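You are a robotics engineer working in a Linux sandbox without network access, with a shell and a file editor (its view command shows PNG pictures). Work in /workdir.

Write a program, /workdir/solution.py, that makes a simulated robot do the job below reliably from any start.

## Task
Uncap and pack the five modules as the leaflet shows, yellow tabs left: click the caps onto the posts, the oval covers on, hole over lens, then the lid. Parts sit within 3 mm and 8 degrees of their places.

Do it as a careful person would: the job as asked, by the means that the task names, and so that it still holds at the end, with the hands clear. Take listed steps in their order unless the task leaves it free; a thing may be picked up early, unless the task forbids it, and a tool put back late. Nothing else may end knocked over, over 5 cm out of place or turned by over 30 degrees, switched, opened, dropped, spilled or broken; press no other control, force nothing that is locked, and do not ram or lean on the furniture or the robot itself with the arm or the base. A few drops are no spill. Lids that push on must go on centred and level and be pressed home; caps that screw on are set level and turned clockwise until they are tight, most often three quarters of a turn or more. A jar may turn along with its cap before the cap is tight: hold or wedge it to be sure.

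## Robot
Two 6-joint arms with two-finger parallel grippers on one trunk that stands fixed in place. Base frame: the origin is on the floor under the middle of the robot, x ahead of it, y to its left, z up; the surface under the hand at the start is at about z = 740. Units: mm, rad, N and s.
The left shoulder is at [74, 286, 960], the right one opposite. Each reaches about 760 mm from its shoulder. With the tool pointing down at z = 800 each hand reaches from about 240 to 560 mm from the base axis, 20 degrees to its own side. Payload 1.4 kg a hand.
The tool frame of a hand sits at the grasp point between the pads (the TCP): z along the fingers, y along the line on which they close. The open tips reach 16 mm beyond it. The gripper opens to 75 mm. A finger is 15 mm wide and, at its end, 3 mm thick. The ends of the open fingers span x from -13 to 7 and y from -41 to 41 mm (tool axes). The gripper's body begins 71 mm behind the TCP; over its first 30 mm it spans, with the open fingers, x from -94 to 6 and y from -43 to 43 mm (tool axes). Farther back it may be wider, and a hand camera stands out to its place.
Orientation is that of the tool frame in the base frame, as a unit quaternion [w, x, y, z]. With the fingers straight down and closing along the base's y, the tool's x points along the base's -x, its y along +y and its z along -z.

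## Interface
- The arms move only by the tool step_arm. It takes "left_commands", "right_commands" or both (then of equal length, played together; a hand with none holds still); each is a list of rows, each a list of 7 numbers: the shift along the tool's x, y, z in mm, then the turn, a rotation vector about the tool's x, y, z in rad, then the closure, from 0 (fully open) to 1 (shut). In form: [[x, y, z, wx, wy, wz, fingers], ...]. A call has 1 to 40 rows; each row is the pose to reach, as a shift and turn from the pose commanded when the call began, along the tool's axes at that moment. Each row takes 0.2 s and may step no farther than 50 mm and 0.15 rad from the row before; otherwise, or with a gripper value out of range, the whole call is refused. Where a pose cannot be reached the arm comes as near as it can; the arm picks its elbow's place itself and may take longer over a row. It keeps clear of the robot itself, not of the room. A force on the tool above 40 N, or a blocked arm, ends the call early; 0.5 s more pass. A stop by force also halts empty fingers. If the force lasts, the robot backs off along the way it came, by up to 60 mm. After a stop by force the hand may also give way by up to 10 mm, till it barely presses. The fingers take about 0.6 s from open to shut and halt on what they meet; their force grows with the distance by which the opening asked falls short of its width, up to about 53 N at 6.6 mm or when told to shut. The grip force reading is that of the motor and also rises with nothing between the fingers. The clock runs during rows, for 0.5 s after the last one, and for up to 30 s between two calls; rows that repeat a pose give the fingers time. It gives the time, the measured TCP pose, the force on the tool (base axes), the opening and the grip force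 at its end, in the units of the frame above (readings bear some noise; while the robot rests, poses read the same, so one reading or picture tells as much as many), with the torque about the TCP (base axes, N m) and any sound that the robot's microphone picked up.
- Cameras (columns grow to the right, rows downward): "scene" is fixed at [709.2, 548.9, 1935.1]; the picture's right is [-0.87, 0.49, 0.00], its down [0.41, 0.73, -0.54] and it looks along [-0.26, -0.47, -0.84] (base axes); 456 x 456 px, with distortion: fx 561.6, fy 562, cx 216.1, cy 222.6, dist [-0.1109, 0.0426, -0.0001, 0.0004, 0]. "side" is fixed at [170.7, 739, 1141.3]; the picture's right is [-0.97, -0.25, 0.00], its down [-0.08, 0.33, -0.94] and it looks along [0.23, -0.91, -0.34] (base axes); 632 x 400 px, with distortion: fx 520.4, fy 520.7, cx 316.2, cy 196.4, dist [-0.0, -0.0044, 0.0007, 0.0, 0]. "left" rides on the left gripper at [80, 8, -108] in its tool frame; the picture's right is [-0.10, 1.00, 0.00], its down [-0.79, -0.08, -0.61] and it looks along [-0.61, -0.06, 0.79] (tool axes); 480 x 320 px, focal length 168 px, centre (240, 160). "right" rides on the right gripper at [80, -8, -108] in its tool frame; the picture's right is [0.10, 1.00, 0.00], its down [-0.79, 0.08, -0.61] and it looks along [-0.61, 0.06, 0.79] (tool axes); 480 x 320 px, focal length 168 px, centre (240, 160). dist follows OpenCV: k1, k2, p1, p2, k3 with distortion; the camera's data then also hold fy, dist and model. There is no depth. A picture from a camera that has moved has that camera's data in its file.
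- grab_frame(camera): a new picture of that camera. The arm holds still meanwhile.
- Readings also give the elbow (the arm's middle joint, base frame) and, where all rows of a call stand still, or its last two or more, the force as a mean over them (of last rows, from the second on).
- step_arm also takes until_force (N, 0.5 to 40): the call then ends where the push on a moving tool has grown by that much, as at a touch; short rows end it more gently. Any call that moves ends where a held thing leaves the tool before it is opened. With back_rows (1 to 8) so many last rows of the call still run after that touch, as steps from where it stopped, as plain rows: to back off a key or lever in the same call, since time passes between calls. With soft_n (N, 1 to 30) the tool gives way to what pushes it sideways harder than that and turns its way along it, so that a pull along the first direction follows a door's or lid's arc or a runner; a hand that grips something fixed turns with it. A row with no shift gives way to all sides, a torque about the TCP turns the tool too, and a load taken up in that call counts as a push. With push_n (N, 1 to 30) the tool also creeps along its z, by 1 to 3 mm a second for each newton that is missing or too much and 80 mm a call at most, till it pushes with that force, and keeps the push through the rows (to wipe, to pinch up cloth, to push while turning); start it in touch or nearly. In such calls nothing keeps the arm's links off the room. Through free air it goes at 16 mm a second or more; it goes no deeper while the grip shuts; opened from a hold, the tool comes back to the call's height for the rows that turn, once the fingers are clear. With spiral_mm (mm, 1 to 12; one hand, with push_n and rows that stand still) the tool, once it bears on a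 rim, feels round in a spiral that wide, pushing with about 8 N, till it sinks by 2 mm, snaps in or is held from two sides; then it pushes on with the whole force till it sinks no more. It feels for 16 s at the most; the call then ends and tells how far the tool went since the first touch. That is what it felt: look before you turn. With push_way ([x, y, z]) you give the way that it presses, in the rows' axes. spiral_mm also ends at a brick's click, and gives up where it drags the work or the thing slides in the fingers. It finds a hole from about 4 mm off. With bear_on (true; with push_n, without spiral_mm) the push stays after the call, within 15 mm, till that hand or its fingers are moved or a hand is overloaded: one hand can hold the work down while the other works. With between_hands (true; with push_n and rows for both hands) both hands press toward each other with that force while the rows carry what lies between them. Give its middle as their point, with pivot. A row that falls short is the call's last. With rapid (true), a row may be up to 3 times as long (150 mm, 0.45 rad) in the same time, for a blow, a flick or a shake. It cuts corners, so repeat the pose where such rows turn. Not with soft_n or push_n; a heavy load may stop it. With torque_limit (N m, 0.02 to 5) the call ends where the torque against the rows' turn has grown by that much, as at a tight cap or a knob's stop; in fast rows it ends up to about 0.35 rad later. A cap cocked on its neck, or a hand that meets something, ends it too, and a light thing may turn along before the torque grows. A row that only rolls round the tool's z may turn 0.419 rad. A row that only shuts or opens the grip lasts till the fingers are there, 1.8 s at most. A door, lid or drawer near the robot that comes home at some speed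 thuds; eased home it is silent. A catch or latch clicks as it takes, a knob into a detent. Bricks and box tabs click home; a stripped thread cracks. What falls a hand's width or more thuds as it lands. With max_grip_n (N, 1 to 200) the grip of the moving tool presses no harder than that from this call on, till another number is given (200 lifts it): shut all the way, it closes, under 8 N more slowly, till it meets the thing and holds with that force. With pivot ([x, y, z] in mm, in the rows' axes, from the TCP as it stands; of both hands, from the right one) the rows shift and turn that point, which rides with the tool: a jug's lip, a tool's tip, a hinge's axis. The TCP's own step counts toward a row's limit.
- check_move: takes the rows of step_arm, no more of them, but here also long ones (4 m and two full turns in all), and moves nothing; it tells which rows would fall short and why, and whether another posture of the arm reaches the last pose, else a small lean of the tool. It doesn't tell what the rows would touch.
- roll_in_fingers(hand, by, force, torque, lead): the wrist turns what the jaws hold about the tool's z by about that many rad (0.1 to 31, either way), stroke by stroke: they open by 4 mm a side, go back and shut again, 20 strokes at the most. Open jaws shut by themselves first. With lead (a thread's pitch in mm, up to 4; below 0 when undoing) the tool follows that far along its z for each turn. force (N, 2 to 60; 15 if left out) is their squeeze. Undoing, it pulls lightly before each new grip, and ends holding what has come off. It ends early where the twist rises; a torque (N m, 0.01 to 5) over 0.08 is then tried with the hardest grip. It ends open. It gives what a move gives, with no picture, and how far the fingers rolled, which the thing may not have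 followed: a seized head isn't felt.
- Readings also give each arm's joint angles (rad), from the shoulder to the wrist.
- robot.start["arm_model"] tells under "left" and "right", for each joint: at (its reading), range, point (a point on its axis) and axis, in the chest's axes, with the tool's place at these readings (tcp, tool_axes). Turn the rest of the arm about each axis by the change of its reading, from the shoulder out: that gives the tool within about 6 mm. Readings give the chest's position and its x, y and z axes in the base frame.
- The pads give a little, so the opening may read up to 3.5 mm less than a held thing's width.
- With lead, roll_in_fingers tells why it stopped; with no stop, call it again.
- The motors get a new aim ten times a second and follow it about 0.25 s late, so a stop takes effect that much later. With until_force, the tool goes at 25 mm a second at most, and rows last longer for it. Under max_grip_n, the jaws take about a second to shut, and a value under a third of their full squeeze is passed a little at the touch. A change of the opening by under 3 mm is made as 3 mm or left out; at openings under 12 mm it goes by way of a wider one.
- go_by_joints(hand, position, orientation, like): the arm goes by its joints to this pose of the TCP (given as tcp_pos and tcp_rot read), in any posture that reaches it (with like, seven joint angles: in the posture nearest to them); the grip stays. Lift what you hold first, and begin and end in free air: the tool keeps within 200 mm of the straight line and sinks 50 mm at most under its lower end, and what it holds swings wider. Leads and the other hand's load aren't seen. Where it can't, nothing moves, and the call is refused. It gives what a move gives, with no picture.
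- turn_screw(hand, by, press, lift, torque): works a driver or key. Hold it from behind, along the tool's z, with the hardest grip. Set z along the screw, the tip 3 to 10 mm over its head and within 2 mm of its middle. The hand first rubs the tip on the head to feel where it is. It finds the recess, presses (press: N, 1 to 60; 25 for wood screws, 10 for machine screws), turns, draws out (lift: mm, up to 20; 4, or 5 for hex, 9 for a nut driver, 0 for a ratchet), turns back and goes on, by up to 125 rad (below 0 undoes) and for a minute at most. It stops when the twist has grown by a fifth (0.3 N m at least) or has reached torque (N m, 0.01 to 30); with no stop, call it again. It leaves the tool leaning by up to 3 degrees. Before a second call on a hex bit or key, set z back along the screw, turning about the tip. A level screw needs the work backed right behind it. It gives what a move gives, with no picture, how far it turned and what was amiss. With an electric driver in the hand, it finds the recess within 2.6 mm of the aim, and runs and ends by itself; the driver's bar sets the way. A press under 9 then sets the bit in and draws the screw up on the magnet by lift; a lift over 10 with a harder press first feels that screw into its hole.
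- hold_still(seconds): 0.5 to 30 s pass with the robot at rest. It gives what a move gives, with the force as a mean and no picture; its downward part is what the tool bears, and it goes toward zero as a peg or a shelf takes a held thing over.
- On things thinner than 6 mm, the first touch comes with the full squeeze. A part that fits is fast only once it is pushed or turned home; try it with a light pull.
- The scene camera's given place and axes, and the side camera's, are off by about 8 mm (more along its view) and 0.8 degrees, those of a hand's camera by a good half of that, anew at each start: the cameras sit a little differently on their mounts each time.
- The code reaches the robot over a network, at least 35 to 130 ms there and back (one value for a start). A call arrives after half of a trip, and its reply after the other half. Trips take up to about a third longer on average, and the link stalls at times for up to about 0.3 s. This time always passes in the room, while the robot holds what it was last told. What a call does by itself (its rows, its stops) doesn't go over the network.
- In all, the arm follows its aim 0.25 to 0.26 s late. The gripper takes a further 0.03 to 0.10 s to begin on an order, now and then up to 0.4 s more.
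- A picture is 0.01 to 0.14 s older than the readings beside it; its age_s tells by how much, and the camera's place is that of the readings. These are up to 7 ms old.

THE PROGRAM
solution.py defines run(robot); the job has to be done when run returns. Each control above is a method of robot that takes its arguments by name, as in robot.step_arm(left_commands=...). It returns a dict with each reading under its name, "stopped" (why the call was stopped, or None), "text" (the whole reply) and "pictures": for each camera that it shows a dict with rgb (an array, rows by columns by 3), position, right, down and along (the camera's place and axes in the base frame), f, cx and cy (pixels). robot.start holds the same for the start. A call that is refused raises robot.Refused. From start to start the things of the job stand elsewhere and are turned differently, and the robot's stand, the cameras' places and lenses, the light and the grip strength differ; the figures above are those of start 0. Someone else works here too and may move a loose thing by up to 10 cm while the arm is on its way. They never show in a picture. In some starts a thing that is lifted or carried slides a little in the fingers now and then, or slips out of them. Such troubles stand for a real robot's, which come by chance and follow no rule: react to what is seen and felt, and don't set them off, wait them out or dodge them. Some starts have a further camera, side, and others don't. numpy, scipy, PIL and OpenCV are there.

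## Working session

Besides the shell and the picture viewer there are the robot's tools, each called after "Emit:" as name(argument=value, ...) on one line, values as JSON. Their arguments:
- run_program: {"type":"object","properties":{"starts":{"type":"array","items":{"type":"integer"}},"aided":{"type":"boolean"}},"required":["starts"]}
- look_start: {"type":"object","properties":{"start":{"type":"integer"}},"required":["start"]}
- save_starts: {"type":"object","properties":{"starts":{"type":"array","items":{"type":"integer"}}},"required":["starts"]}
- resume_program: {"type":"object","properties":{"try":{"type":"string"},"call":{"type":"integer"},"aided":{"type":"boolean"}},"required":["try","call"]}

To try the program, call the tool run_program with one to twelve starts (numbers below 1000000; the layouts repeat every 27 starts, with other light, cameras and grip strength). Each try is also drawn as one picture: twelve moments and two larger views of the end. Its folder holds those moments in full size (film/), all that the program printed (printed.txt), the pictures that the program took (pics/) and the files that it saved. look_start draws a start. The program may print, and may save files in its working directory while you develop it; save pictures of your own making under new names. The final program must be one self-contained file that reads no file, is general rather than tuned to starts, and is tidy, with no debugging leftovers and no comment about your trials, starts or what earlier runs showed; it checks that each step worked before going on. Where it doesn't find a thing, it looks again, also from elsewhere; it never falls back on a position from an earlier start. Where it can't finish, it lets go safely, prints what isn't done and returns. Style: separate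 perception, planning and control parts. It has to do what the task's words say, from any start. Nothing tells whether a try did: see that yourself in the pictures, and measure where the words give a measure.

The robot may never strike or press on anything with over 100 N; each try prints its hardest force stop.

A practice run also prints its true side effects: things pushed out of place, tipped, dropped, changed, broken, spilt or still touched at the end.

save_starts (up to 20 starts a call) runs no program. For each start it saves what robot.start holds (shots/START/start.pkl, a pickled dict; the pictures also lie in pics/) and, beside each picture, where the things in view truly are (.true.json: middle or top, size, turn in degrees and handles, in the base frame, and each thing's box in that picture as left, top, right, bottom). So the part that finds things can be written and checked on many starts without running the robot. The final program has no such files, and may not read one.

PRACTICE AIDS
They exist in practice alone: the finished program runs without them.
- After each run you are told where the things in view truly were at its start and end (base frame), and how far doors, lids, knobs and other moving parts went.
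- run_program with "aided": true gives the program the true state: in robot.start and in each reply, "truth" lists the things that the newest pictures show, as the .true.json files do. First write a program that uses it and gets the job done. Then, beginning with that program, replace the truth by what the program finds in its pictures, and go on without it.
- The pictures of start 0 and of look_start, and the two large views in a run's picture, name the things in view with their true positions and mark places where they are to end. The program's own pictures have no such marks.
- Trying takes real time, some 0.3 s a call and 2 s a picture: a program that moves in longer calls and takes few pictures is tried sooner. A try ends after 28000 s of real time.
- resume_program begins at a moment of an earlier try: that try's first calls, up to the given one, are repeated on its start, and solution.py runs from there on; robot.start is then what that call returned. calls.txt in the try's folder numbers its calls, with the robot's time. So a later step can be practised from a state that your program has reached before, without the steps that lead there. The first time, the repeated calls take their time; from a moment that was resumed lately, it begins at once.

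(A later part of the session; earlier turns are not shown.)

```bash
cd /workdir && cat src/d_scene.py
```

```text
# ======================================================================================
# Perception: what is where
# ======================================================================================

LOOSE = np.array([5.0, 5.0, 2.0, 0.008, 0.008, 0.2])       # the doubt about a thing that lies somewhere
PROPPED = np.array([5.0, 5.0, 3.0, 0.1, 0.04, 0.2])         # about a long one that has fallen on something
SEATED = np.array([1.5, 1.5, 1.5, 0.02, 0.02, 0.1])        # and about one that was just put in its place
SMALL_KINDS = (CAPPED, MODULE, CAP, COVER)
BENCH = ((150.0, -600.0), (780.0, 580.0))


def apart(place, others, gap):
    return all(np.hypot(*(place - other)[:2]) > gap for other in others)


def lookalikes(kind):
    """What a thing that was taken for this kind may be after a mishap."""
    family = (CAPPED, MODULE, CAP) if kind.upright in (CAPPED, MODULE, CAP) else (kind,)
    return [posture for member in family for posture in member.postures]


class Thing:
    """A part of the job, with its pose and the covariance of that pose."""

    def __init__(self, kind, frame, kinds=None, score=1.0):
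        self.kind, self.pose, self.seat = kind, frame, None
        self.kinds, self.score = kinds or (kind,), score    # what it may yet turn out to be, and how well it showed
        self.front = 0.0                                    # the evidence that it faces as the pose has it
        self.home = False                                   # whether it is known to be fast in its seat
        self.failures = self.presses = 0
        self.propped = kind.long and frame[2, 3] > TABLE_Z + 2
        self.doubt()

    def doubt(self, spread=None):
        spread = spread if spread is not None else PROPPED if self.propped else LOOSE
        self.covariance = np.diag(np.square(spread)) if np.ndim(spread) == 1 else spread
        self.seen_from = None

    @property
    def place(self):
        return self.pose[:3, 3]

    @property
    def level(self):
        """Its pose without the slight tilt that stems from errors of sight."""
        return self.pose if self.propped and self.seat is None else flat_pose(*self.place, yaw_of(self.pose))

    @property
    def hull(self):
        return apply(self.pose, self.kind.shape.corners)

    @property
    def footing(self):
        """The height of the highest side of its foot."""
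        return self.place[2] + np.max(np.abs(self.pose[2, :2]) * self.kind.size[:2])

    @property
    def block(self):
        half_x, half_y, radius = self.kind.size if self.seat is None else self.kind.waist
        block = Block(self.pose, half_x, half_y, self.kind.height, radius)
        if self.kind is BLISTER:
            return Hollowed(block, [Block(self.pose @ frame, POCKET_HALF, POCKET_HALF, 40, 8.2) for frame in POCKETS])
        return block

    def lies_in(self, blister):
        return blister is not self and (np.abs(apply(inverse(blister.pose), self.place)[:2]) < blister.kind.size[:2]).all()

    def refine(self, shot, reach=0.0, turns=(0.0,), shape=None, enough=0.6):
        """Take in one more shot; false if the thing does not show where it should."""
        shape = shape or (self.kind.shape if self.seat is None else self.kind.seated)
        start = self.pose
        if reach:
            start = search_near([shot], shape, start, reach, turns, limit=0.1 if self.kind is LID else 0.4)[1]
        if self.kind is LID and reach > 10:
            start = slide_lid(shot, start)
        expected = self.pose @ flat_pose(0, 0, 0, yaw_of(inverse(self.pose) @ start))
        spin = np.kron(np.eye(2), expected[:3, :3].T @ self.pose[:3, :3])
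        drift = 0.3 + 0.008 * np.linalg.norm(shot.eye - self.seen_from) if self.seen_from is not None else 0.0
        covariance = spin @ self.covariance @ spin.T + np.diag(np.square([drift, drift, drift, 1e-3, 1e-3, 4e-3]))
        fit = fit_shape(shot, shape, start, covariance, expected, (3, 2, 1.5), 2.5 if self.kind is LID else 5.0)
        if fit.share < enough or fit.matched < 8:
            return False
        if not self.kind.period:
            fit.pose = fit.pose @ flat_pose(0, 0, 0, -yaw_of(inverse(expected) @ fit.pose))
        self.pose, self.seen_from = fit.pose, shot.eye
        self.covariance = np.linalg.inv(np.linalg.inv(covariance) + fit.information)
        return True

    def shows_seated(self, shot):
        """Whether the thing shows in its seat, fully down and facing the right way; its pose is brought up to date."""
        if self.kind is MODULE:
            frame = track_tab(shot, self.pose)
            frame = None if frame is None else turn_about_tab(shot, frame)
            if frame is None or np.linalg.norm((frame - self.pose)[:3, 3]) > 6:
                return False
            self.pose = frame
            return True
        height = self.place[2]
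        self.doubt(SEATED)
        if not self.refine(shot, 2, span(12 * DEG, 6 * DEG) if self.kind is COVER else [0]):
            return False
        if self.kind is BLISTER:
            if self.footing > height + 2.0:
                return False
            self.pose = flat_pose(*self.place[:2], height, yaw_of(self.pose))
            self.doubt(SEATED * [1, 1, 0.03, 0.03, 0.03, 1])
            self.refine(shot)
        return self.kind is not COVER or ring_evidence(shot, self.pose) > -0.05

    def find_front(self, shot, least=0.0):
        """Turn the pose of a module or a cover if the thing proves to face another way."""
        turn = tab_turn(shot, self.pose) if self.kind is MODULE else None
        if turn is not None:
            self.front = 1.0
        elif self.kind is COVER:
            self.front += ring_evidence(shot, self.pose)
            turn, self.front = np.pi * (self.front < 0), abs(self.front)
        if turn is not None and abs(turn) > least:
            spin = np.kron(np.eye(2), rotation(turn * UP))
            self.pose, self.covariance = self.pose @ flat_pose(0, 0, 0, turn), spin.T @ self.covariance @ spin


class Scene:
    """The fixtures and the things on the bench."""

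    def __init__(self):
        self.plate, self.leaflet, self.things, self.trays = None, None, [], []
        self.strangers = []     # the room taken by what has turned up where nothing was known to be

    def missing(self):
        """The kinds of which not all have been found."""
        count = collections.Counter(thing.kind.upright for thing in self.things)
        caps, modules = 5 - count[CAPPED] - count[CAP], 5 - count[CAPPED] - count[MODULE]
        wanted = {BLISTER: 1 - count[BLISTER], LID: 1 - count[LID], CAPPED: min(caps, modules), CAP: caps, MODULE: modules,
                  COVER: 5 - count[COVER]}
        return [kind for kind, number in wanted.items() if number > 0]

    def forget(self, *things):
        self.things = [thing for thing in self.things if thing not in things]

    def loose(self, *kinds):
        return [thing for thing in self.things if thing.kind.upright in kinds and thing.seat is None]

    def seated(self, kind, seat=0):
        return next((thing for thing in self.things if thing.kind is kind and thing.seat == seat), None)

    def seat_pose(self, kind, seat):
        if kind is BLISTER:
            return self.plate @ NEST
        if kind is CAP:
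            return raised(self.plate @ POSTS[seat], CAP_ON_POST)
        if kind is COVER:
            return raised(self.seat_pose(MODULE, seat), COVER_ON_MODULE)
        blister = self.seated(BLISTER).level
        return raised(blister, LID_ON_BLISTER) if kind is LID else blister @ POCKETS[seat]

    # ---- obstacles

    def floors(self):
        """The level surfaces above the table on which a thing may stand."""
        return ([Block(frame, *half, TRAY_FLOOR) for frame, half in self.trays]
                + [Block(self.plate @ pose([-41.25, 0, 0]), 68, 119, PLATE_TOP)])

    def floor_at(self, place):
        point = np.r_[place[:2], TABLE_Z + 1]
        for blister in self.things:
            if blister.kind is BLISTER and Thing(CAP, pose(point)).lies_in(blister):
                return blister.place[2] + POCKET_FLOOR
        return TABLE_Z + max([2 * block.half[2] for block in self.floors() if block.distance(point) < 0], default=0)

    def resting(self, kind, frame):
        """The pose in which a long thing lies at this place, on whatever is under it."""
        xy = grid(span(kind.size[0] - 4, 4), span(kind.size[1] - 4, 4))
        columns = apply(frame, np.column_stack([xy, 0 * xy[:, 0]]))[:, None] + np.outer(np.arange(0.5, 40), UP)
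        filled = np.any([block.distance(columns) < 0 for block in self.floors() + self.blocks()], axis=0)
        heights = (filled * np.arange(1, 41)).max(1)
        plane = linprog([1, 0, 0], -np.column_stack([np.ones(len(xy)), xy]), -heights, bounds=(None, None)).x
        return frame @ pose(plane[0] * UP, rotation([np.arctan(plane[2]), -np.arctan(plane[1]), 0]))

    def tray_walls(self):
        wall = TRAY_RIM / 2
        return [block for frame, (half_x, half_y) in self.trays for side in (-1, 1)
                for block in (Block(frame @ pose([side * (half_x - wall), 0, 0]), wall, half_y, TRAY_HEIGHT),
                              Block(frame @ pose([0, side * (half_y - wall), 0]), half_x, wall, TRAY_HEIGHT))]

    def blocks(self, without=()):
        """What stands above the floors."""
        if self.plate is None:
            return []
        blocks = [thing.block for thing in self.things if thing not in without] + self.tray_walls() + self.strangers
        blocks += [Block(self.plate @ frame, 12.6, 12.6, POST_HEIGHT, 12.6) for frame in POSTS]
        for side in (-1, 1):
            blocks.append(Block(self.plate @ pose([-75, side * 80.5, PLATE_TOP]), 22.5, 9.5, 5))
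            blocks.append(Block(self.plate @ pose([-41.25, side * 131, 0]), 13, 13, 7))
        leaflet, half = (self.leaflet, LEAFLET_HALF) if self.leaflet is not None else (self.plate @ pose([70, 0, 0]), 330)
        blocks.append(Block(leaflet @ LEAFLET_FACE @ pose([0, 0, -12]), LEAFLET_SLANT / 2 + 6, half + 6, 18))
        blocks.append(Block(leaflet @ pose([90, 0, 0]), 88, half + 3, 4))
        return blocks

    # ---- what a camera should see

    def landmark(self):
        """The plate with what is fixed on it, as one shape, and the bodies that may hide it."""
        parts = [PLATE_RIM] + [Placed(POST, frame) for k, frame in enumerate(POSTS) if not self.seated(CAP, k)]
        parts += [Placed(Shape(Solid([CAP_BODY[0] + CAP_ON_POST * UP, CAP_BODY[1] + CAP_ON_POST * UP,
                                      stack(circle(12.62, 1.6), [(0, 0)])[0]], 30, BLUE),
                               Placed(CAP_DISC, pose(CAP_ON_POST * UP))), frame)
                  for k, frame in enumerate(POSTS) if self.seated(CAP, k)]
        blister = self.seated(BLISTER)
        if blister:
            rims = [rim for k, rim in enumerate(POCKET_RIMS) if not self.seated(MODULE, k)]
            parts.append(Placed(Shape(FLANGE, *rims), inverse(self.plate) @ blister.pose))
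        else:
            parts.append(BRACKETS)
        hulls = [self.cover_of(thing) for thing in self.things
                 if thing.seat is None or thing.kind not in (CAP, BLISTER)]
        return Shape(*parts), hulls

    def cover_of(self, thing):
        return apply(thing.pose, thing.kind.corners) if thing.kind.long else thing.hull

    def clutter(self, thing):
        """The small bodies that could hide this thing or be mistaken for its outline."""
        hulls = [other.hull for other in self.things if not other.kind.long and other is not thing]
        hulls += [apply(self.plate @ frame, POST.corners) for frame in POSTS]
        return [hull for hull in hulls if thing.kind.long or np.hypot(*(hull.mean(0) - thing.place)[:2]) > 10]

    def fixtures(self):
        hulls = [apply(self.plate, PLATE_RIM.corners)] + [apply(self.plate @ frame, POST.corners) for frame in POSTS]
        return hulls + ([apply(self.leaflet, LEAFLET.corners)] if self.leaflet is not None else [])

    # ---- finding things

    def find_leaflet(self, shots):
        steps = grid(np.arange(50, 260, 6.0), span(180, 12), [0], [0], [0], span(24 * DEG, 2 * DEG))
        frames = self.plate @ step_pose(steps)
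        scores = sum(contrast(shot, LEAFLET, frames, blur=3.0, limit=0.2) for shot in shots) / len(shots)
        if scores.max() > 0.03:
            self.leaflet = search_near(shots, LEAFLET, frames[scores.argmax()], 12, span(2 * DEG, DEG), 2.0, limit=0.2)[1]

    def find_trays(self, shots):
        self.trays, ground = [], Map(*BENCH, TABLE_Z + TRAY_HEIGHT)
        for half in TRAY_SIZES:
            known = [Block(frame, x, y, TRAY_HEIGHT).corners for frame, (x, y) in self.trays]
            score, frame = ground.match([shot.masked(self.fixtures() + known, 4) for shot in shots], half, RED, 0.05)
            if score > 0.25:
                rim = Rim(rounded_box(*half, 0, 8.0), 0, TRAY_HEIGHT, RED, BRIGHT)
                self.trays.append((search_near(shots, rim, frame, 5, span(1.5 * DEG, 0.5 * DEG))[1], half))

    def confirm(self, shots):
        """Forget the loose things that do not show where they were."""
        for thing in self.loose(BLISTER, LID, *SMALL_KINDS):
            thing.doubt()
            views = [shot.masked(self.clutter(thing), 1) for shot in self.nearest(shots, thing.pose)]
            if views and not any(thing.refine(shot, 5, enough=0.7) for shot in views):
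                self.forget(thing)

    @staticmethod
    def nearest(shots, frame):
        """The three closest shots with a free view of this place."""
        return sorted((shot for shot in shots if shot.share_seen(CAPPED.shape, frame) > 0.9),
                      key=lambda shot: np.linalg.norm(shot.eye - frame[:3, 3]))[:3]

    def find_in_pockets(self, shots):
        """Look for modules that sit as they should in pockets which were thought to be empty."""
        for seat in range(5) if self.seated(BLISTER) else ():
            module = Thing(MODULE, self.seat_pose(MODULE, seat))
            module.seat = seat
            if not self.seated(MODULE, seat) and sum(map(module.shows_seated, self.nearest(shots, module.pose))) > 1:
                module.home = True
                self.things.append(module)

    def find_long(self, shots, kind, lead=None):
        """Look for the blister or the lid on the bare table, then on whatever it may have fallen on at the lead."""
        things, walls = [self.cover_of(thing) for thing in self.things], [block.corners for block in self.tray_walls()]
        look = (0.15, POCKET_RIMS) if kind is BLISTER else (0.008, ())
        clear = [shot.masked(things + walls + self.fixtures() + [block.corners for block in self.floors()], 1) for shot in shots]
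        score, frame = Map((90, BENCH[0][1]), (680, 350), TABLE_Z + kind.height).match(clear, kind.size[:2], GREY, *look)
        dbg('   long', kind.name, '%.2f' % score, frame[:2, 3], '%.0f' % (yaw_of(frame) / DEG))  # DEV
        if score > (0.2 if kind is BLISTER else 0.33):
            self.things.append(Thing(kind, frame))
        elif lead is not None:
            clear = [shot.masked(things + (walls + self.fixtures()[1:]) * (kind is LID), 1) for shot in shots]
            maps = [Map(lead[:2] - 150, lead[:2] + 150, TABLE_Z + floor + kind.height) for floor in (0, 7, 14, 21)]
            score, frame = max((ground.match(clear, kind.size[:2], GREY, *look, 100) for ground in maps), key=lambda pair: pair[0])
            dbg('   long near', kind.name, '%.2f' % score, frame[:2, 3], '%.0f' % (yaw_of(frame) / DEG))  # DEV
            if score > 0.16:
                self.things.append(Thing(kind, self.resting(kind, frame)))

    def find_small(self, shots, kinds):
        """Look for modules, caps and covers of these kinds, and take the clearest of them for the missing ones."""
        ground = Map(*BENCH, TABLE_Z + 14)
        hulls = [apply(self.leaflet, LEAFLET.corners)] if self.leaflet is not None else []
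        shots = [shot.masked(hulls) for shot in shots]
        taken = [thing.place for thing in self.things if not thing.kind.long]
        posts = [(self.plate @ post)[:3, 3] for post in POSTS]
        tried, found = [], []
        for spot in (spot for shot in shots[::-1] if kinds for spot in ground.dark_spots(shot)):
            if apart(spot, taken + posts, 17) and apart(spot, tried, 5):
                tried.append(spot)
                frame = flat_pose(*spot[:2], self.floor_at(spot))
                thing = self.identify(self.nearest(shots, frame), frame, kinds)
                if thing and apart(thing.place, taken, 15) and apart(thing.place, posts, 11 + thing.kind.size[0]):
                    found.append(thing)
                    taken.append(thing.place)
        dbg('   found', [(t.kind.name, round(float(t.score), 2)) for t in found], 'of', len(tried))  # DEV
        for thing in sorted(found, key=lambda thing: -thing.score):
            if thing.kind.upright in self.missing():
                self.things.append(thing)

    def note_strangers(self, shot, place):
        """Look for small things that someone has put near this place; true if there are any."""
        known, count = [thing.place for thing in self.things if not thing.kind.long and thing.place[2] < place[2] + 30], len(self.strangers)
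        for spot in Map(place[:2] - 90, place[:2] + 90, place[2] + 10).dark_spots(shot):
            if np.hypot(*(spot - place)[:2]) < 42 and apart(spot, known, 15):
                found = self.identify([shot], flat_pose(*spot[:2], self.floor_at(spot)), SMALL_KINDS)
                dbg('    stranger', spot, found and (found.kind.name, found.score))  # DEV
                self.strangers += [found.block] if found and found.score > 0.2 else []
        return len(self.strangers) > count

    def identify(self, shots, frame, kinds, reach=9.0):
        """The small thing of one of these kinds that shows best near the frame, or None."""
        best = None
        for kind in dict.fromkeys(kind if kind in TOPPLED else kind.upright for kind in kinds if shots):
            shape = kind.shape.parts[0] if kind in TWO_FACED else kind.shape
            turns = np.arange(0, (kind.period if kind in TOPPLED else np.pi * bool(kind.period)) + 1e-3, 20 * DEG)
            starts = [search_near([shot], shape, frame, reach, turns, 1.5, blur=0.8)[1] for shot in shots]
            scores, fits = zip(*[match(shot, shape, flat_pose(*start[:2, 3], self.floor_at(start[:3, 3]), yaw_of(start)))
                                 for shot, start in zip(shots, starts)])
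            fit, score = fits[int(np.argmax(scores))], np.mean(scores) * (1 if kind.upright is kind else 0.9)
            if score > (best.score if best else 0.12) and fit.share > 0.72:
                if kind in TWO_FACED:
                    marks = [contrast(shot, kind.shape.parts[1], np.array([each.pose, each.pose @ HALF_TURN]), 0.6, 1.0)
                             for shot, each in zip(shots, fits)]
                    kind = TWO_FACED[kind][0] if np.max(marks) < TWO_FACED[kind][1] else kind
                best = Thing(kind, fit.pose, kinds, score)
                best.find_front(shots[int(np.argmax(scores))])
        return best
```

```bash
cd /workdir && cat src/e_plan.py
```

```text
# ======================================================================================
# Planning: grasps, places and ways
# ======================================================================================

SAFE_Z = TABLE_Z + 50.0         # only the leaflet and the robot reach higher than this
ROBOT_FRONT = 163.0
ROBOT_BODY = [Block(pose([0, 0, 780]), ROBOT_FRONT, 700, 75)] + [Block(pose([60, y, 850]), 70, 70, 210, 70) for y in (-300, 300)]
TABLE = Block(pose([0, 0, TABLE_Z - 200]), 2000, 2000, 200)
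FINGER_SECTIONS = [(16, -7, 2.0), (10, -12, 3.4), (2, -18, 4.6), (-8, -26, 6.2), (-18, -35, 9), (-30, -45, 14),
                   (-45, -58, 20), (-66, -94, 23)]       # z, x of the slanted edge, thickness
FINGER_POINTS = np.array([(x, side * y, z, side) for z, edge, thickness in FINGER_SECTIONS for side in (-1, 1)
                          for x in np.linspace(edge, 6.6, 3) for y in (0, thickness)])
BODY_POINTS = np.vstack([grid([-94, -44, 6], [-45, 0, 45], [-75, -110]), grid([-85, -5], [-40, 40], [-160, -210]),
                         [(x, y, z) for x, z in ((71, -115), (89, -101), (85, -132), (102, -119)) for y in (-22, 22)]])
HAND_POINTS = np.vstack([FINGER_POINTS, np.column_stack([BODY_POINTS, np.zeros(len(BODY_POINTS))])])
TIP_CORNER = np.array([7.0, 0.0, 16.0])
FLIP = pose(axes=rotation([np.pi, 0, 0]))


class Trouble(Exception):
    """A step did not go as planned."""


class Lost(Trouble):
    """A thing is no longer where it was thought to be."""

    def __init__(self, thing, how):
        super().__init__(f"the {thing.kind.name} {how}")
        self.thing = thing


MISHAPS = (Trouble, ArithmeticError, IndexError, ValueError, np.linalg.LinAlgError)


def hand_points(tools, width):
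    local = HAND_POINTS[:, :3] + np.multiply.outer(np.asarray(width, float) / 2, HAND_POINTS[:, 3])[..., None] * [0, 1, 0]
    return local @ np.swapaxes(tools[..., :3, :3], -1, -2) + tools[..., None, :3, 3]


def hand_blocks(arm):
    """The hand, and the wrist behind it, as obstacles for the other arm."""
    return [Block(arm.tool @ pose([-12, 0, -20]), 19, arm.width / 2 + 8, 36),
            Block(arm.tool @ pose([-44, 0, -250]), 52, 55, 230), Block(arm.tool @ pose([55, 0, -136]), 50, 22, 36)]


def top_grasp(yaw, lean, low, along=0.0):
    """The tool's pose in the frame of a thing that it takes from above, tips down to the height low."""
    axes = tool_axes(yaw, lean)
    behind = 7.0 * (1 - lean / (45 * DEG))
    low += 14.0 * np.sin(max(-lean, 0))
    return pose(np.array([along - behind * np.cos(yaw), -behind * np.sin(yaw), low]) - axes @ TIP_CORNER, axes)


def under_grasp(yaw, lean, height):
    """The tool's pose in the frame of a thing that it takes from below, the middle of its tips at this height."""
    return pose([0, 0, height]) @ FLIP @ pose(axes=tool_axes(yaw, lean)) @ pose([0, 0, -14])


def hook(kind, holds):
    """The tilt with which a load enters its seat: a cover leads with the end that is away from the camera."""
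    angle = 9 * DEG * (kind is COVER) * np.sign(holds[..., 1, 0])
    return pose(axes=rotation(np.multiply.outer(angle, [1.0, 0, 0])))


def righting(grips):
    """The angle by which a toppled thing can be tipped back, till the hand or its camera comes too near the table."""
    across = np.abs(grips[..., 0, 1]) < 0.5
    return across * (np.where(grips[..., 0, 0] < 0, 49, 26) * DEG - np.arcsin(grips[..., 0, 2]))


class Grasps:
    """Ways to hold a thing: the tool's poses in its frame before and after closing, the openings and costs."""

    def __init__(self, kind, grips, gaps, costs, holds=None):
        self.kind, self.grips, self.gaps, self.costs = kind, grips, gaps, costs
        on_ends = np.abs(kind.askew(grips)) > 60 * DEG
        self.holds = np.where(on_ends[..., None, None], grips, kind.squared(grips)) if holds is None else holds
        self.openings, self.widths = kind.width(grips) + 2 * gaps, kind.width(self.holds)

    def __getitem__(self, index):
        return Grasps(self.kind, self.grips[index], self.gaps[index], self.costs[index], self.holds[index])

    def fit_to_seat(self, mount):
        """Whether the thing is held square and deep enough, and a lid so that the camera sees both its ends."""
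        kind, holds = self.kind, self.holds
        fit = (np.abs(kind.askew(self.grips)) < 6.5 * DEG) & (apply(holds, [TIP_CORNER])[:, 0, 2] < kind.height - 4.5)
        if kind.oval:
            fit &= self.widths < 2 * kind.waist[0] + 0.55
        if kind is LID:
            ends = apply(inverse(holds @ mount), grid([-92, 92], [0], [kind.height]))
            fit &= (ends[..., 1] > -0.85 * ends[..., 2]).all(1) & (np.abs(holds[:, 0, 3]) < 45)
        return fit

    @classmethod
    @functools.cache
    def of(cls, kind, tight=False):
        """Grasps from above. The tight ones open less, take a cover by its upper edge, or tilt away to the side."""
        if kind in TOPPLED:
            return cls.across(kind, tight)
        leans = np.arange(-22.5 * DEG if kind.long else 0, kind.steepest, 7.5 * DEG)
        yaws, offsets = ([0, np.pi], span(75, 15)) if kind.long else (np.arange(24) * 15 * DEG, [0])
        gaps = [6.0, 3.5] if not tight else [5.0] if kind is LID else [3.0, 1.5]
        raises = [0, 3.5] if tight and kind is COVER else [0]
        sways = np.array([-11, -6, 6, 11]) * DEG if tight and kind is LID else [0]
        yaw, lean, along, gap, up, sway = grid(yaws, leans, offsets, gaps, raises, sways).T
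        grips = np.array([top_grasp(*values) for values in zip(yaw, lean, 0 * up, along)])
        grips = pose(np.outer(kind.low + up + 25 * np.abs(sway), UP), rotation(np.outer(sway, [1, 0, 0]))) @ grips
        askew = np.abs(kind.askew(grips)) / (45 * DEG)
        costs = (1.5 * (lean / (45 * DEG)) ** 2 + 0.3 * (lean < 0) + (along / 50) ** 2 + np.minimum(2.5 * askew ** 2, 2.0)
                 + 0.2 * (6 - gap) + 0.3 * up + 200 * sway ** 2)
        return cls(kind, grips, gap, costs)[(askew < 1.01) | (askew > 1.99)]

    @classmethod
    def across(cls, kind, tight):
        """Grasps of a toppled thing; the farther it can then be tipped back, the better."""
        yaws, gaps, raises = (np.arange(4) * np.pi / 2, [4.0, 2.0], [0, 6]) if tight else ([0, np.pi], [8.0], [0])
        yaw, lean, gap, up = grid(yaws, np.arange(-22.5, 46, 7.5) * DEG, gaps, raises).T
        grips = np.array([top_grasp(*values) for values in zip(yaw, lean, kind.low + up)])
        return cls(kind, grips, gap, 0.2 * (8 - gap) + 0.4 * up + 0.1 * np.clip(65 - righting(grips) / DEG, 0, 30))

    @classmethod
    def held(cls, arm):
        grips = inverse(arm.load_pose)[None]
        held = cls(arm.load.kind, grips, np.array([3.5]), np.zeros(1), grips)
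        held.widths = np.array([arm.width])
        return held

    @classmethod
    def on_top(cls, kind):
        """Poses in which the shut finger tips stand on the middle of the thing's top."""
        yaw, lean = grid(np.arange(24) * 15 * DEG, np.array([0, -10, 10, 20, 30]) * DEG).T
        axes = np.array([tool_axes(*values) for values in zip(yaw, lean)])
        tips = np.column_stack([7 * np.sign(lean), 0 * lean, 16 + 0 * lean])
        grips = pose(kind.height * UP - (axes @ tips[..., None])[..., 0], axes)
        return cls(kind, grips, -kind.width(grips) / 2, 3 * np.abs(lean))

    @classmethod
    def facing(cls, kind, held):
        """Grasps from the far side of a thing that is held with this grip, the fingers crossed."""
        closing = np.arctan2(held[1, 1], held[0, 1])
        if held[2, 2] < 0:
            grips = [under_grasp(turn - closing, lean, 5.0) for turn, lean in grid([0, np.pi], [-30 * DEG, -20 * DEG])]
        else:
            grips = [top_grasp(turn + closing, lean * DEG, kind.low + 2) for turn, lean in grid([0, np.pi], [0, 15, 28])]
        grips = np.array(grips)
        return cls(kind, grips, np.full(len(grips), 10.0), 3 * (1 - np.abs(grips[:, 2, 2])) * (held[2, 2] > 0))


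class Carry:
    """A plan to carry a thing: the arm, its grasp, and the pose in which the thing is set down."""

    def __init__(self, cost=np.inf, arm=None, grasp=None, goal=None, final=False):
        self.cost, self.arm, self.grasp, self.goal, self.final = cost, arm, grasp, goal, final


def equal_poses(kind, frame):
    """The poses in which a thing is as good as in this one."""
    return frame @ pose(axes=rotation(np.arange(0, TURN - 0.01, kind.period or 15 * DEG)[:, None] * UP))


class Planner:
    def __init__(self, scene, arms):
        self.scene, self.arms = scene, arms

    def other(self, arm):
        return self.arms[arm is self.arms[0]]

    # ---- costs

    @staticmethod
    def strain(arm, tools):
        """Zero for a pose that is easy to reach, infinite for one that is not within reach."""
        q, short = arm.rough_joints(tools)
        margin = arm.chain.margin(q)
        return np.where((short > 0) | (margin < 0.08), np.inf, 4 * np.maximum(0.4 - margin, 0) + 7 * np.maximum(0.8 - q[..., 2], 0))

    @staticmethod
    def gaps(tools, width, blocks):
        """For each block and each pose, the distance between the hand and that block."""
        points = hand_points(tools, width)
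        gaps = np.full((len(blocks), len(tools)), 99.0)
        for k, block in enumerate(blocks):
            near = block.distance(tools[:, :3, 3]) < 250
            gaps[k, near] = block.distance(points[near]).min(-1)
        return gaps

    def crowding(self, tools, width, thing, floor):
        """The cost of the hand's nearness to anything but the thing and the floor that it stands on."""
        higher = [block for block in self.scene.floors() if TABLE_Z + 2 * block.half[2] > floor + 3]
        gaps = self.gaps(tools, width, self.scene.blocks([thing]) + higher)
        body = apply(tools, BODY_POINTS)
        headroom = np.min([block.distance(body).min(-1) for block in self.scene.blocks([thing]) + [TABLE]], axis=0)
        cost = (np.maximum(1 - gaps / 5, 0) ** 2).sum(0) * 2.5 + np.maximum(1 - headroom / 20, 0) ** 2 * 3
        return np.where((gaps.min(0) < -2) | (headroom < 4), np.inf, cost)

    def cramped(self, arm, tools, width=40.0):
        """The cost of the hand's nearness to the robot's body, which the robot judges by its own readings."""
        true, read = (self.gaps(frames, width, ROBOT_BODY).min(0) for frames in (tools, arm.chain.forward(arm.rough_joints(tools)[0])))
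        return np.where((true < 10) | (read < 14), np.inf, np.maximum(28 - read, 0) / 3)

    def take_costs(self, arm, thing, grasps):
        tools = thing.level @ grasps.grips
        costs = grasps.costs + np.maximum(self.strain(arm, tools), self.strain(arm, raised(tools, 45)))
        fair = np.isfinite(costs)
        costs[fair] += self.crowding(tools[fair], grasps.openings[fair], thing, thing.place[2])
        fair = np.isfinite(costs)
        costs[fair] += np.max([self.cramped(arm, raised(tools[fair], height), grasps.openings[fair]) for height in (0, 25)], axis=0)
        return costs

    def put_costs(self, arm, thing, grasps, goals):
        """For each grasp, the cost of setting the thing down in the best of the goals, and that goal."""
        tools = goals @ grasps.holds[:, None]
        entering = raised(goals @ (hook(thing.kind, grasps.holds) @ grasps.holds)[:, None], 10)
        costs = np.max([self.strain(arm, frames) for frames in (tools, entering, raised(tools, 45))], axis=0)
        if thing.kind is COVER:     # it has to be aimed very finely, which a stretched elbow does badly
            costs += 5 * np.maximum(1.3 - arm.rough_joints(entering)[0][..., 2], 0)
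        beyond = costs > np.sort(costs, axis=1)[:, [min(len(goals) - 1, 7)]]
        fair = np.isfinite(costs) & ~beyond
        widths = np.broadcast_to(grasps.widths[:, None] + 7, costs.shape)
        costs[fair] += self.crowding(tools[fair], widths[fair], thing, goals[0, 2, 3])
        costs[fair] += self.cramped(arm, tools[fair])
        costs[beyond | ~grasps.fit_to_seat(arm.mount)[:, None]] = np.inf
        return costs.min(1), goals[costs.argmin(1)]

    # ---- carrying

    def free_spots(self, thing):
        """Poses on the table or in a tray with room all round."""
        half_x, half_y, _ = thing.kind.size
        yaws = np.arange(0, thing.kind.period or 0.01, 15 * DEG) if thing.kind.long else [0]
        spots = step_pose(grid(np.arange(275, 540, 20.0), span(400, 20), [TABLE_Z + 9], [0], [0], yaws))
        outline = apply(spots, stack(rounded_box(half_x, half_y, 0, 8.0), [(0, 0)])[0])
        room = np.min([block.distance(outline * [1, 1, 0] + [0, 0, z]).min(-1) for z in (TABLE_Z + 3, TABLE_Z + 10)
                       for block in self.scene.blocks([thing]) + self.scene.floors()[-1:]], axis=0)
        spots = spots[(room > 16) & (outline[..., 0].min(-1) > 235)]
        spots[:, 2, 3] = [self.scene.floor_at(place) for place in spots[:, :3, 3]]
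        return spots, 0.5 * np.maximum(1 - room[(room > 16) & (outline[..., 0].min(-1) > 235)] / 32, 0)

    def takings(self, thing):
        """The arms that can take the thing, or the one that has it, with their grasps and costs."""
        for arm in self.arms:
            if arm.load is thing:
                return [(arm, Grasps.held(arm), np.zeros(1))]
        options = []
        for grasps in (Grasps.of(thing.kind), Grasps.of(thing.kind, tight=True)):
            for arm in (arm for arm in self.arms if arm.load is None):
                costs = self.take_costs(arm, thing, grasps)
                if np.isfinite(costs).any():
                    options.append((arm, grasps[np.isfinite(costs)], costs[np.isfinite(costs)]))
            if any(costs.min() < 3 for _, _, costs in options):
                break
        return options

    def lift(self, thing):
        """The easiest way to pick the thing up."""
        return min((Carry(costs.min(), arm, grasps[costs.argmin()]) for arm, grasps, costs in self.takings(thing)),
                   key=lambda plan: plan.cost, default=Carry())

    def direct(self, thing, seat, takings):
        best = Carry()
        for arm, grasps, costs in takings:
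            more, goals = self.put_costs(arm, thing, grasps, equal_poses(thing.kind, seat))
            k = (costs + more).argmin()
            if costs[k] + more[k] < best.cost:
                best = Carry(costs[k] + more[k], arm, grasps[k], goals[k], True)
        return best

    def relay(self, thing, seat, takings):
        """Set the thing down on a free spot near its seat, from where it is easy to bring there, or to stand up."""
        spots, narrow = self.free_spots(thing)
        chosen = np.argsort(narrow + np.linalg.norm(spots[:, :3, 3] - seat[:3, 3], axis=1) / 400)[:60]
        turns = np.array([0, np.pi]) if thing.kind.long else np.arange(0, TURN, 20 * DEG)
        frames = (spots[chosen, None] @ pose(axes=rotation(turns[:, None] * UP))).reshape(-1, 4, 4)
        grasps, onward = Grasps.of(thing.kind), np.full(len(frames), np.inf)
        grasps = grasps[grasps.gaps > 5]
        for arm in self.arms:
            costs = grasps.costs + (thing.kind not in TOPPLED and self.put_costs(arm, thing, grasps, equal_poses(thing.kind, seat))[0])
            good = np.argsort(costs)[:24]
            onward = np.minimum(onward, (costs[good] + self.strain(arm, frames[:, None] @ grasps.grips[good])).min(1))
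        onward += np.repeat(narrow[chosen] + np.arange(len(chosen)) / 200, len(turns))
        best = Carry()
        for arm, grasps, costs in takings:
            good = np.argsort(costs)[:24]
            total = onward[:, None] + costs[good] + self.strain(arm, frames[:, None] @ grasps.holds[good])
            spot, k = np.unravel_index(np.argsort(total, axis=None)[:200], total.shape)
            tools = frames[spot] @ grasps.holds[good[k]]
            total = total[spot, k] + self.crowding(tools, grasps.widths[good[k]] + 7, thing, TABLE_Z) + self.cramped(arm, tools)
            n = total.argmin()
            if total[n] < best.cost:
                best = Carry(total[n], arm, grasps[good[k[n]]], frames[spot[n]])
        return best

    def carry(self, thing, seat):
        """The next leg of the thing's way to its seat."""
        takings = self.takings(thing)
        plan = self.direct(thing, seat, takings)
        if plan.cost > 4.0:
            detour = self.relay(thing, seat, takings)
            plan = detour if detour.cost + 2.5 < plan.cost else plan
        return plan

    def parking(self, arm, tipped=0.0):
        """The nearest free spot on which the arm can set its load down, level or tipped back by this angle."""
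        thing, grasps = arm.load, Grasps.held(arm)
        spots, narrow = self.free_spots(thing)
        turns = np.array([0, np.pi]) if thing.kind.long else np.arange(0, TURN, 20 * DEG)
        tilt = pose(axes=rotation([0, -tipped, 0]))
        tilt = raised(tilt, -apply(tilt, thing.kind.shape.corners)[:, 2].min()) if tipped else tilt
        frames = (spots[:, None] @ pose(axes=rotation(turns[:, None] * UP)) @ tilt).reshape(-1, 4, 4)
        tools = frames @ grasps.holds[0]
        costs = np.repeat(narrow, len(turns)) + self.strain(arm, tools) + np.linalg.norm((tools - arm.tool)[:, :3] @ [50, 0, 0, 1], axis=1) / 200
        good = np.argsort(costs)[:100]
        costs = costs[good] + self.crowding(tools[good], grasps.widths[0] + 7, thing, TABLE_Z) + self.cramped(arm, tools[good])
        if not np.isfinite(costs).any():
            raise Trouble(f"there is no room to set the {thing.kind.name} down")
        return frames[good[costs.argmin()]]

    def touch_spot(self, arm, goal):
        """A bare place on or before the plate, where the load can be stood for a moment, or None."""
        places = apply(self.scene.plate, grid([-37.0, -135.0], span(100, 11.25), [0]))
        frames = pose([[*place[:2], self.scene.floor_at(place)] for place in places], goal[:3, :3])
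        tools, blocks = frames @ inverse(arm.load_pose), self.scene.blocks([arm.load])
        outline = apply(frames, stack(rounded_box(*arm.load.kind.size, 4.0), [(0, 2)])[0])
        room = np.min([block.distance(outline).min(-1) for block in blocks + self.scene.floors()[:-1]], axis=0)
        costs = self.strain(arm, tools) + self.crowding(tools, arm.width, arm.load, TABLE_Z + PLATE_TOP)
        costs += np.maximum(1 - room / 8, 0) + np.linalg.norm((frames - goal)[:, :3, 3], axis=1) / 100
        costs += np.where(room < 2.5, np.inf, self.cramped(arm, tools))
        return frames[costs.argmin()] if costs.min() < 6 else None

    def over_tray(self, arm):
        """Up to three different tool poses that hold the lid before the red of a tray, the best first."""
        steps = step_pose(grid(span(80, 20), span(80, 20), [38], [0], [0], np.arange(0, TURN, 15 * DEG)))
        costs, tools = [np.zeros(0)], [np.zeros((0, 4, 4))]
        for frame, half in self.scene.trays:
            tools.append(frame @ steps @ inverse(arm.load_pose))
            eye, corners = (tools[-1] @ arm.mount)[:, None, :3, 3], apply(frame @ steps, grid([-92, 92], [-25, 25], [19]))
            behind = eye + (corners - eye) * (eye[..., 2:] - TABLE_Z - TRAY_FLOOR) / (eye - corners)[..., 2:]
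            outside = np.maximum(Block(frame, *half, 80).distance(behind + 32 * UP) + 32, 0)
            costs.append((outside * (100 / np.linalg.norm(corners - eye, axis=2)) ** 3).sum(1) / 10)
        costs, tools, chosen = np.concatenate(costs), np.concatenate(tools), []
        costs += self.strain(arm, tools) + self.cramped(arm, tools) + np.linalg.norm(tools[:, :3, 0] - arm.tool[:3, 0], axis=1) / 4
        costs[self.gaps(tools, arm.width, self.scene.blocks([arm.load])).min(0) < 10] = np.inf
        while len(chosen) < 3 and np.isfinite(costs).any():
            chosen.append(tools[costs.argmin()])
            costs[np.linalg.norm((tools - chosen[-1])[:, :3, 0], axis=1) < 0.4] = np.inf
        return chosen

    def press(self, thing):
        """The best way to set the finger tips on the thing's top."""
        grasps = Grasps.on_top(thing.kind)
        options = [(arm, self.take_costs(arm, thing, grasps)) for arm in self.arms if arm.load is None]
        return min((Carry(costs.min(), arm, grasps[costs.argmin()]) for arm, costs in options if np.isfinite(costs).any()),
                   key=lambda plan: plan.cost, default=Carry())

    def meeting(self, holder, takes):
        """Where in the air the other hand can best take the holder's load: its pose and which grip."""
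        taker, upright = self.other(holder), inverse(holder.load_pose)[2, 2] < 0
        toward = holder.chain.mirror * (1 if upright else -1)
        x, bearing, tilt, spin = grid([340, 380], span(40 * DEG, 10 * DEG), np.arange(55, 110, 7.5) * DEG,
                                      np.arange(0, TURN, 10 * DEG)).T
        axes = rotation(np.outer(bearing, UP)) @ rotation(np.outer(-toward * tilt, [1, 0, 0])) @ rotation(np.outer(spin, UP))
        frames = pose(np.column_stack([x, 0 * x, 870 + 0 * x]), axes)
        held = self.strain(holder, frames @ inverse(holder.load_pose))
        frames, held = frames[np.isfinite(held)], held[np.isfinite(held)]
        back = pose([0, 0, -60 if upright else 60])
        total = held[:, None] + takes.costs + np.maximum(self.strain(taker, frames[:, None] @ takes.grips),
                                                         self.strain(taker, frames[:, None] @ back @ takes.grips))
        place, k = np.unravel_index(np.argsort(total, axis=None)[:200], total.shape)
        total, blocks = total[place, k], self.scene.blocks([holder.load]) + [TABLE] + ROBOT_BODY
        for tools in (frames[place] @ inverse(holder.load_pose), frames[place] @ takes.grips[k], frames[place] @ back @ takes.grips[k]):
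            total += 4 * np.maximum(1 - self.gaps(tools, 45.0, blocks).min(0) / 30, 0) ** 2
        if not len(total) or total.min() > 8:
            raise Trouble("the hands find no place to meet")
        return frames[place[total.argmin()]], takes[k[total.argmin()]]

    def square_grip(self, arm, kind, place, grip):
        """The grip, turned about the thing's axis so that the pads meet its flat sides well enough."""
        turns = span(180 * DEG, 5 * DEG)
        grips = pose(axes=rotation(turns[:, None] * UP)) @ grip
        tools = np.array([place @ grips, place @ pose(60 * UP) @ grips])
        costs = self.strain(arm, tools).max(0) + 0.5 * np.abs(turns) + (kind.askew(grips) / (25 * DEG)) ** 2
        blocks = self.scene.blocks(self.scene.things) + self.scene.floors() + [TABLE] + ROBOT_BODY
        return grips[(costs + 4 * np.maximum(1 - self.gaps(tools[0], 40.0, blocks).min(0) / 30, 0) ** 2).argmin()]

    # ---- looking

    def view(self, arm, target, distance, turn=0.0, lean=0.0, off=16 * DEG, tried=()):
        """A tool pose from which the camera sees the target, as near to the wishes as may be but from a new side, or None."""
        turns, leans = grid(span(90 * DEG, 15 * DEG), np.arange(-20, 51, 5) * DEG).T
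        bearing = np.arctan2(*(target - arm.chain.base)[1::-1])
        tilt = rotation(np.outer(leans, [np.sin(bearing), -np.cos(bearing), 0]))
        axes = tilt @ rotation(np.outer(bearing + turns, UP)) @ FINGERS_DOWN
        tools = pose(target - distance * axes @ [-np.sin(off), 0, np.cos(off)] - axes @ arm.mount[:3, 3], axes)
        costs = self.strain(arm, tools) + self.cramped(arm, tools) + np.abs(turns - turn) + 2 * np.abs(leans - lean)
        costs += sum(3 * (np.linalg.norm((tools @ arm.mount)[:, :3, 3] - eye, axis=1) < distance / 4) for eye in tried)
        blocks = self.scene.blocks([arm.load]) + ROBOT_BODY + hand_blocks(self.other(arm))
        costs[(self.gaps(tools, arm.width, blocks).min(0) < 20) | (hand_points(tools, arm.width)[..., 2].min(-1) < SAFE_Z - 10)] = np.inf
        return tools[costs.argmin()] if np.isfinite(costs.min()) else None

    def square_on(self, arm, target):
        """The turn of a view that looks straight across the plate."""
        return yaw_of(self.scene.plate) - np.arctan2(*(target - arm.chain.base)[1::-1])

    def side_views(self, arm, tool, behind=False):
        """Poses above and beside a grasp, or rather behind it, the best first, for a close look at its place."""
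        tools = raised(tool, 60) @ pose([[0, 35, 0], [0, -35, 0], [-45, 0, 0], [0, 0, 0]])
        gaps = self.gaps(tools, arm.width if behind else 60.0, self.scene.blocks(self.scene.things) + ROBOT_BODY).min(0)
        costs = np.minimum(self.strain(arm, tools) + self.cramped(arm, tools), 50) + np.maximum(15 - gaps, 0)
        order = np.argsort(costs + [0, 0, -3 if behind else 1.5, 2])
        return tools[order[:max(np.count_nonzero(costs < 12), 1)]]

    # ---- ways

    def lowest(self, arm, tools):
        points = hand_points(tools, arm.width)[..., 2].min(-1)
        return points if arm.load is None else np.minimum(points, apply(tools @ arm.load_pose, arm.load.kind.corners)[..., 2].min(-1) - 8)

    def aloft(self, arm, tools):
        return shifted(tools, np.maximum(SAFE_Z - self.lowest(arm, tools), 0)[..., None] * UP)

    def clearance(self, arm, tools, blocks):
        """The least distance, in these poses, between the hand and the blocks, and between its load and the robot."""
        gaps = [self.gaps(tools, arm.width, blocks).min()]
        if arm.load:
            gaps += [block.distance(apply(tools @ arm.load_pose, arm.load.kind.corners)).min() for block in ROBOT_BODY]
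        return min(gaps)

    def route(self, arm, goal):
        """Postures that take the hand up, across and down to the goal, clear of everything."""
        here, there = self.aloft(arm, arm.tool), self.aloft(arm, goal)
        first, last = arm.joints_for(here)[0], arm.joints_for(there)[0]
        blocks = self.scene.blocks(self.scene.things) + ROBOT_BODY + hand_blocks(self.other(arm))
        enough = min(15.0, self.clearance(arm, np.array([here, there]), blocks) - 1)
        detours = [[]] + [[arm.joints_for(arm.station(bearing, radius, height))[0] * [1, 1, 1, 1, 1, 0] + share * np.eye(6)[5]
                           for bearing, share in stops]
                          for radius, height in ((330, 860), (280, 950))
                          for stops in ([((first[0] + last[0]) / 2, (first[5] + last[5]) / 2)], [(first[0], first[5])],
                                        [(last[0], last[5])], [(first[0], first[5]), (last[0], last[5])])]
        best, widest = None, -np.inf
        for stops in detours:
            knots = [first, *stops, last]
            path = np.vstack([np.linspace(a, b, int(np.abs(b - a).max() / 0.09) + 2)[1:] for a, b in zip(knots[:-1], knots[1:])])
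            tools = arm.tool_at(path, 0.0)
            sagging = self.lowest(arm, tools) < SAFE_Z - 1
            tools = self.aloft(arm, tools)
            path[sagging] = arm.joints_for(tools[sagging])[0] if sagging.any() else path[sagging]
            gap = min(self.clearance(arm, tools, blocks), self.gaps(arm.chain.forward(path), arm.width, ROBOT_BODY).min())
            if gap > widest:
                best, widest = path, gap
            if gap >= enough:
                break
        if widest < min(enough, 0):
            raise Trouble(f"the {arm.side} hand finds no free way")
        ends = [arm.joints_for(between(a, b, np.linspace(0, 1, int(abs(b[2, 3] - a[2, 3]) / 20) + 2)[1:]))[0]
                for a, b in ((arm.tool, here), (there, goal))]
        return np.vstack([ends[0], ends[0][-1:], best, best[-1:], ends[1]])
```

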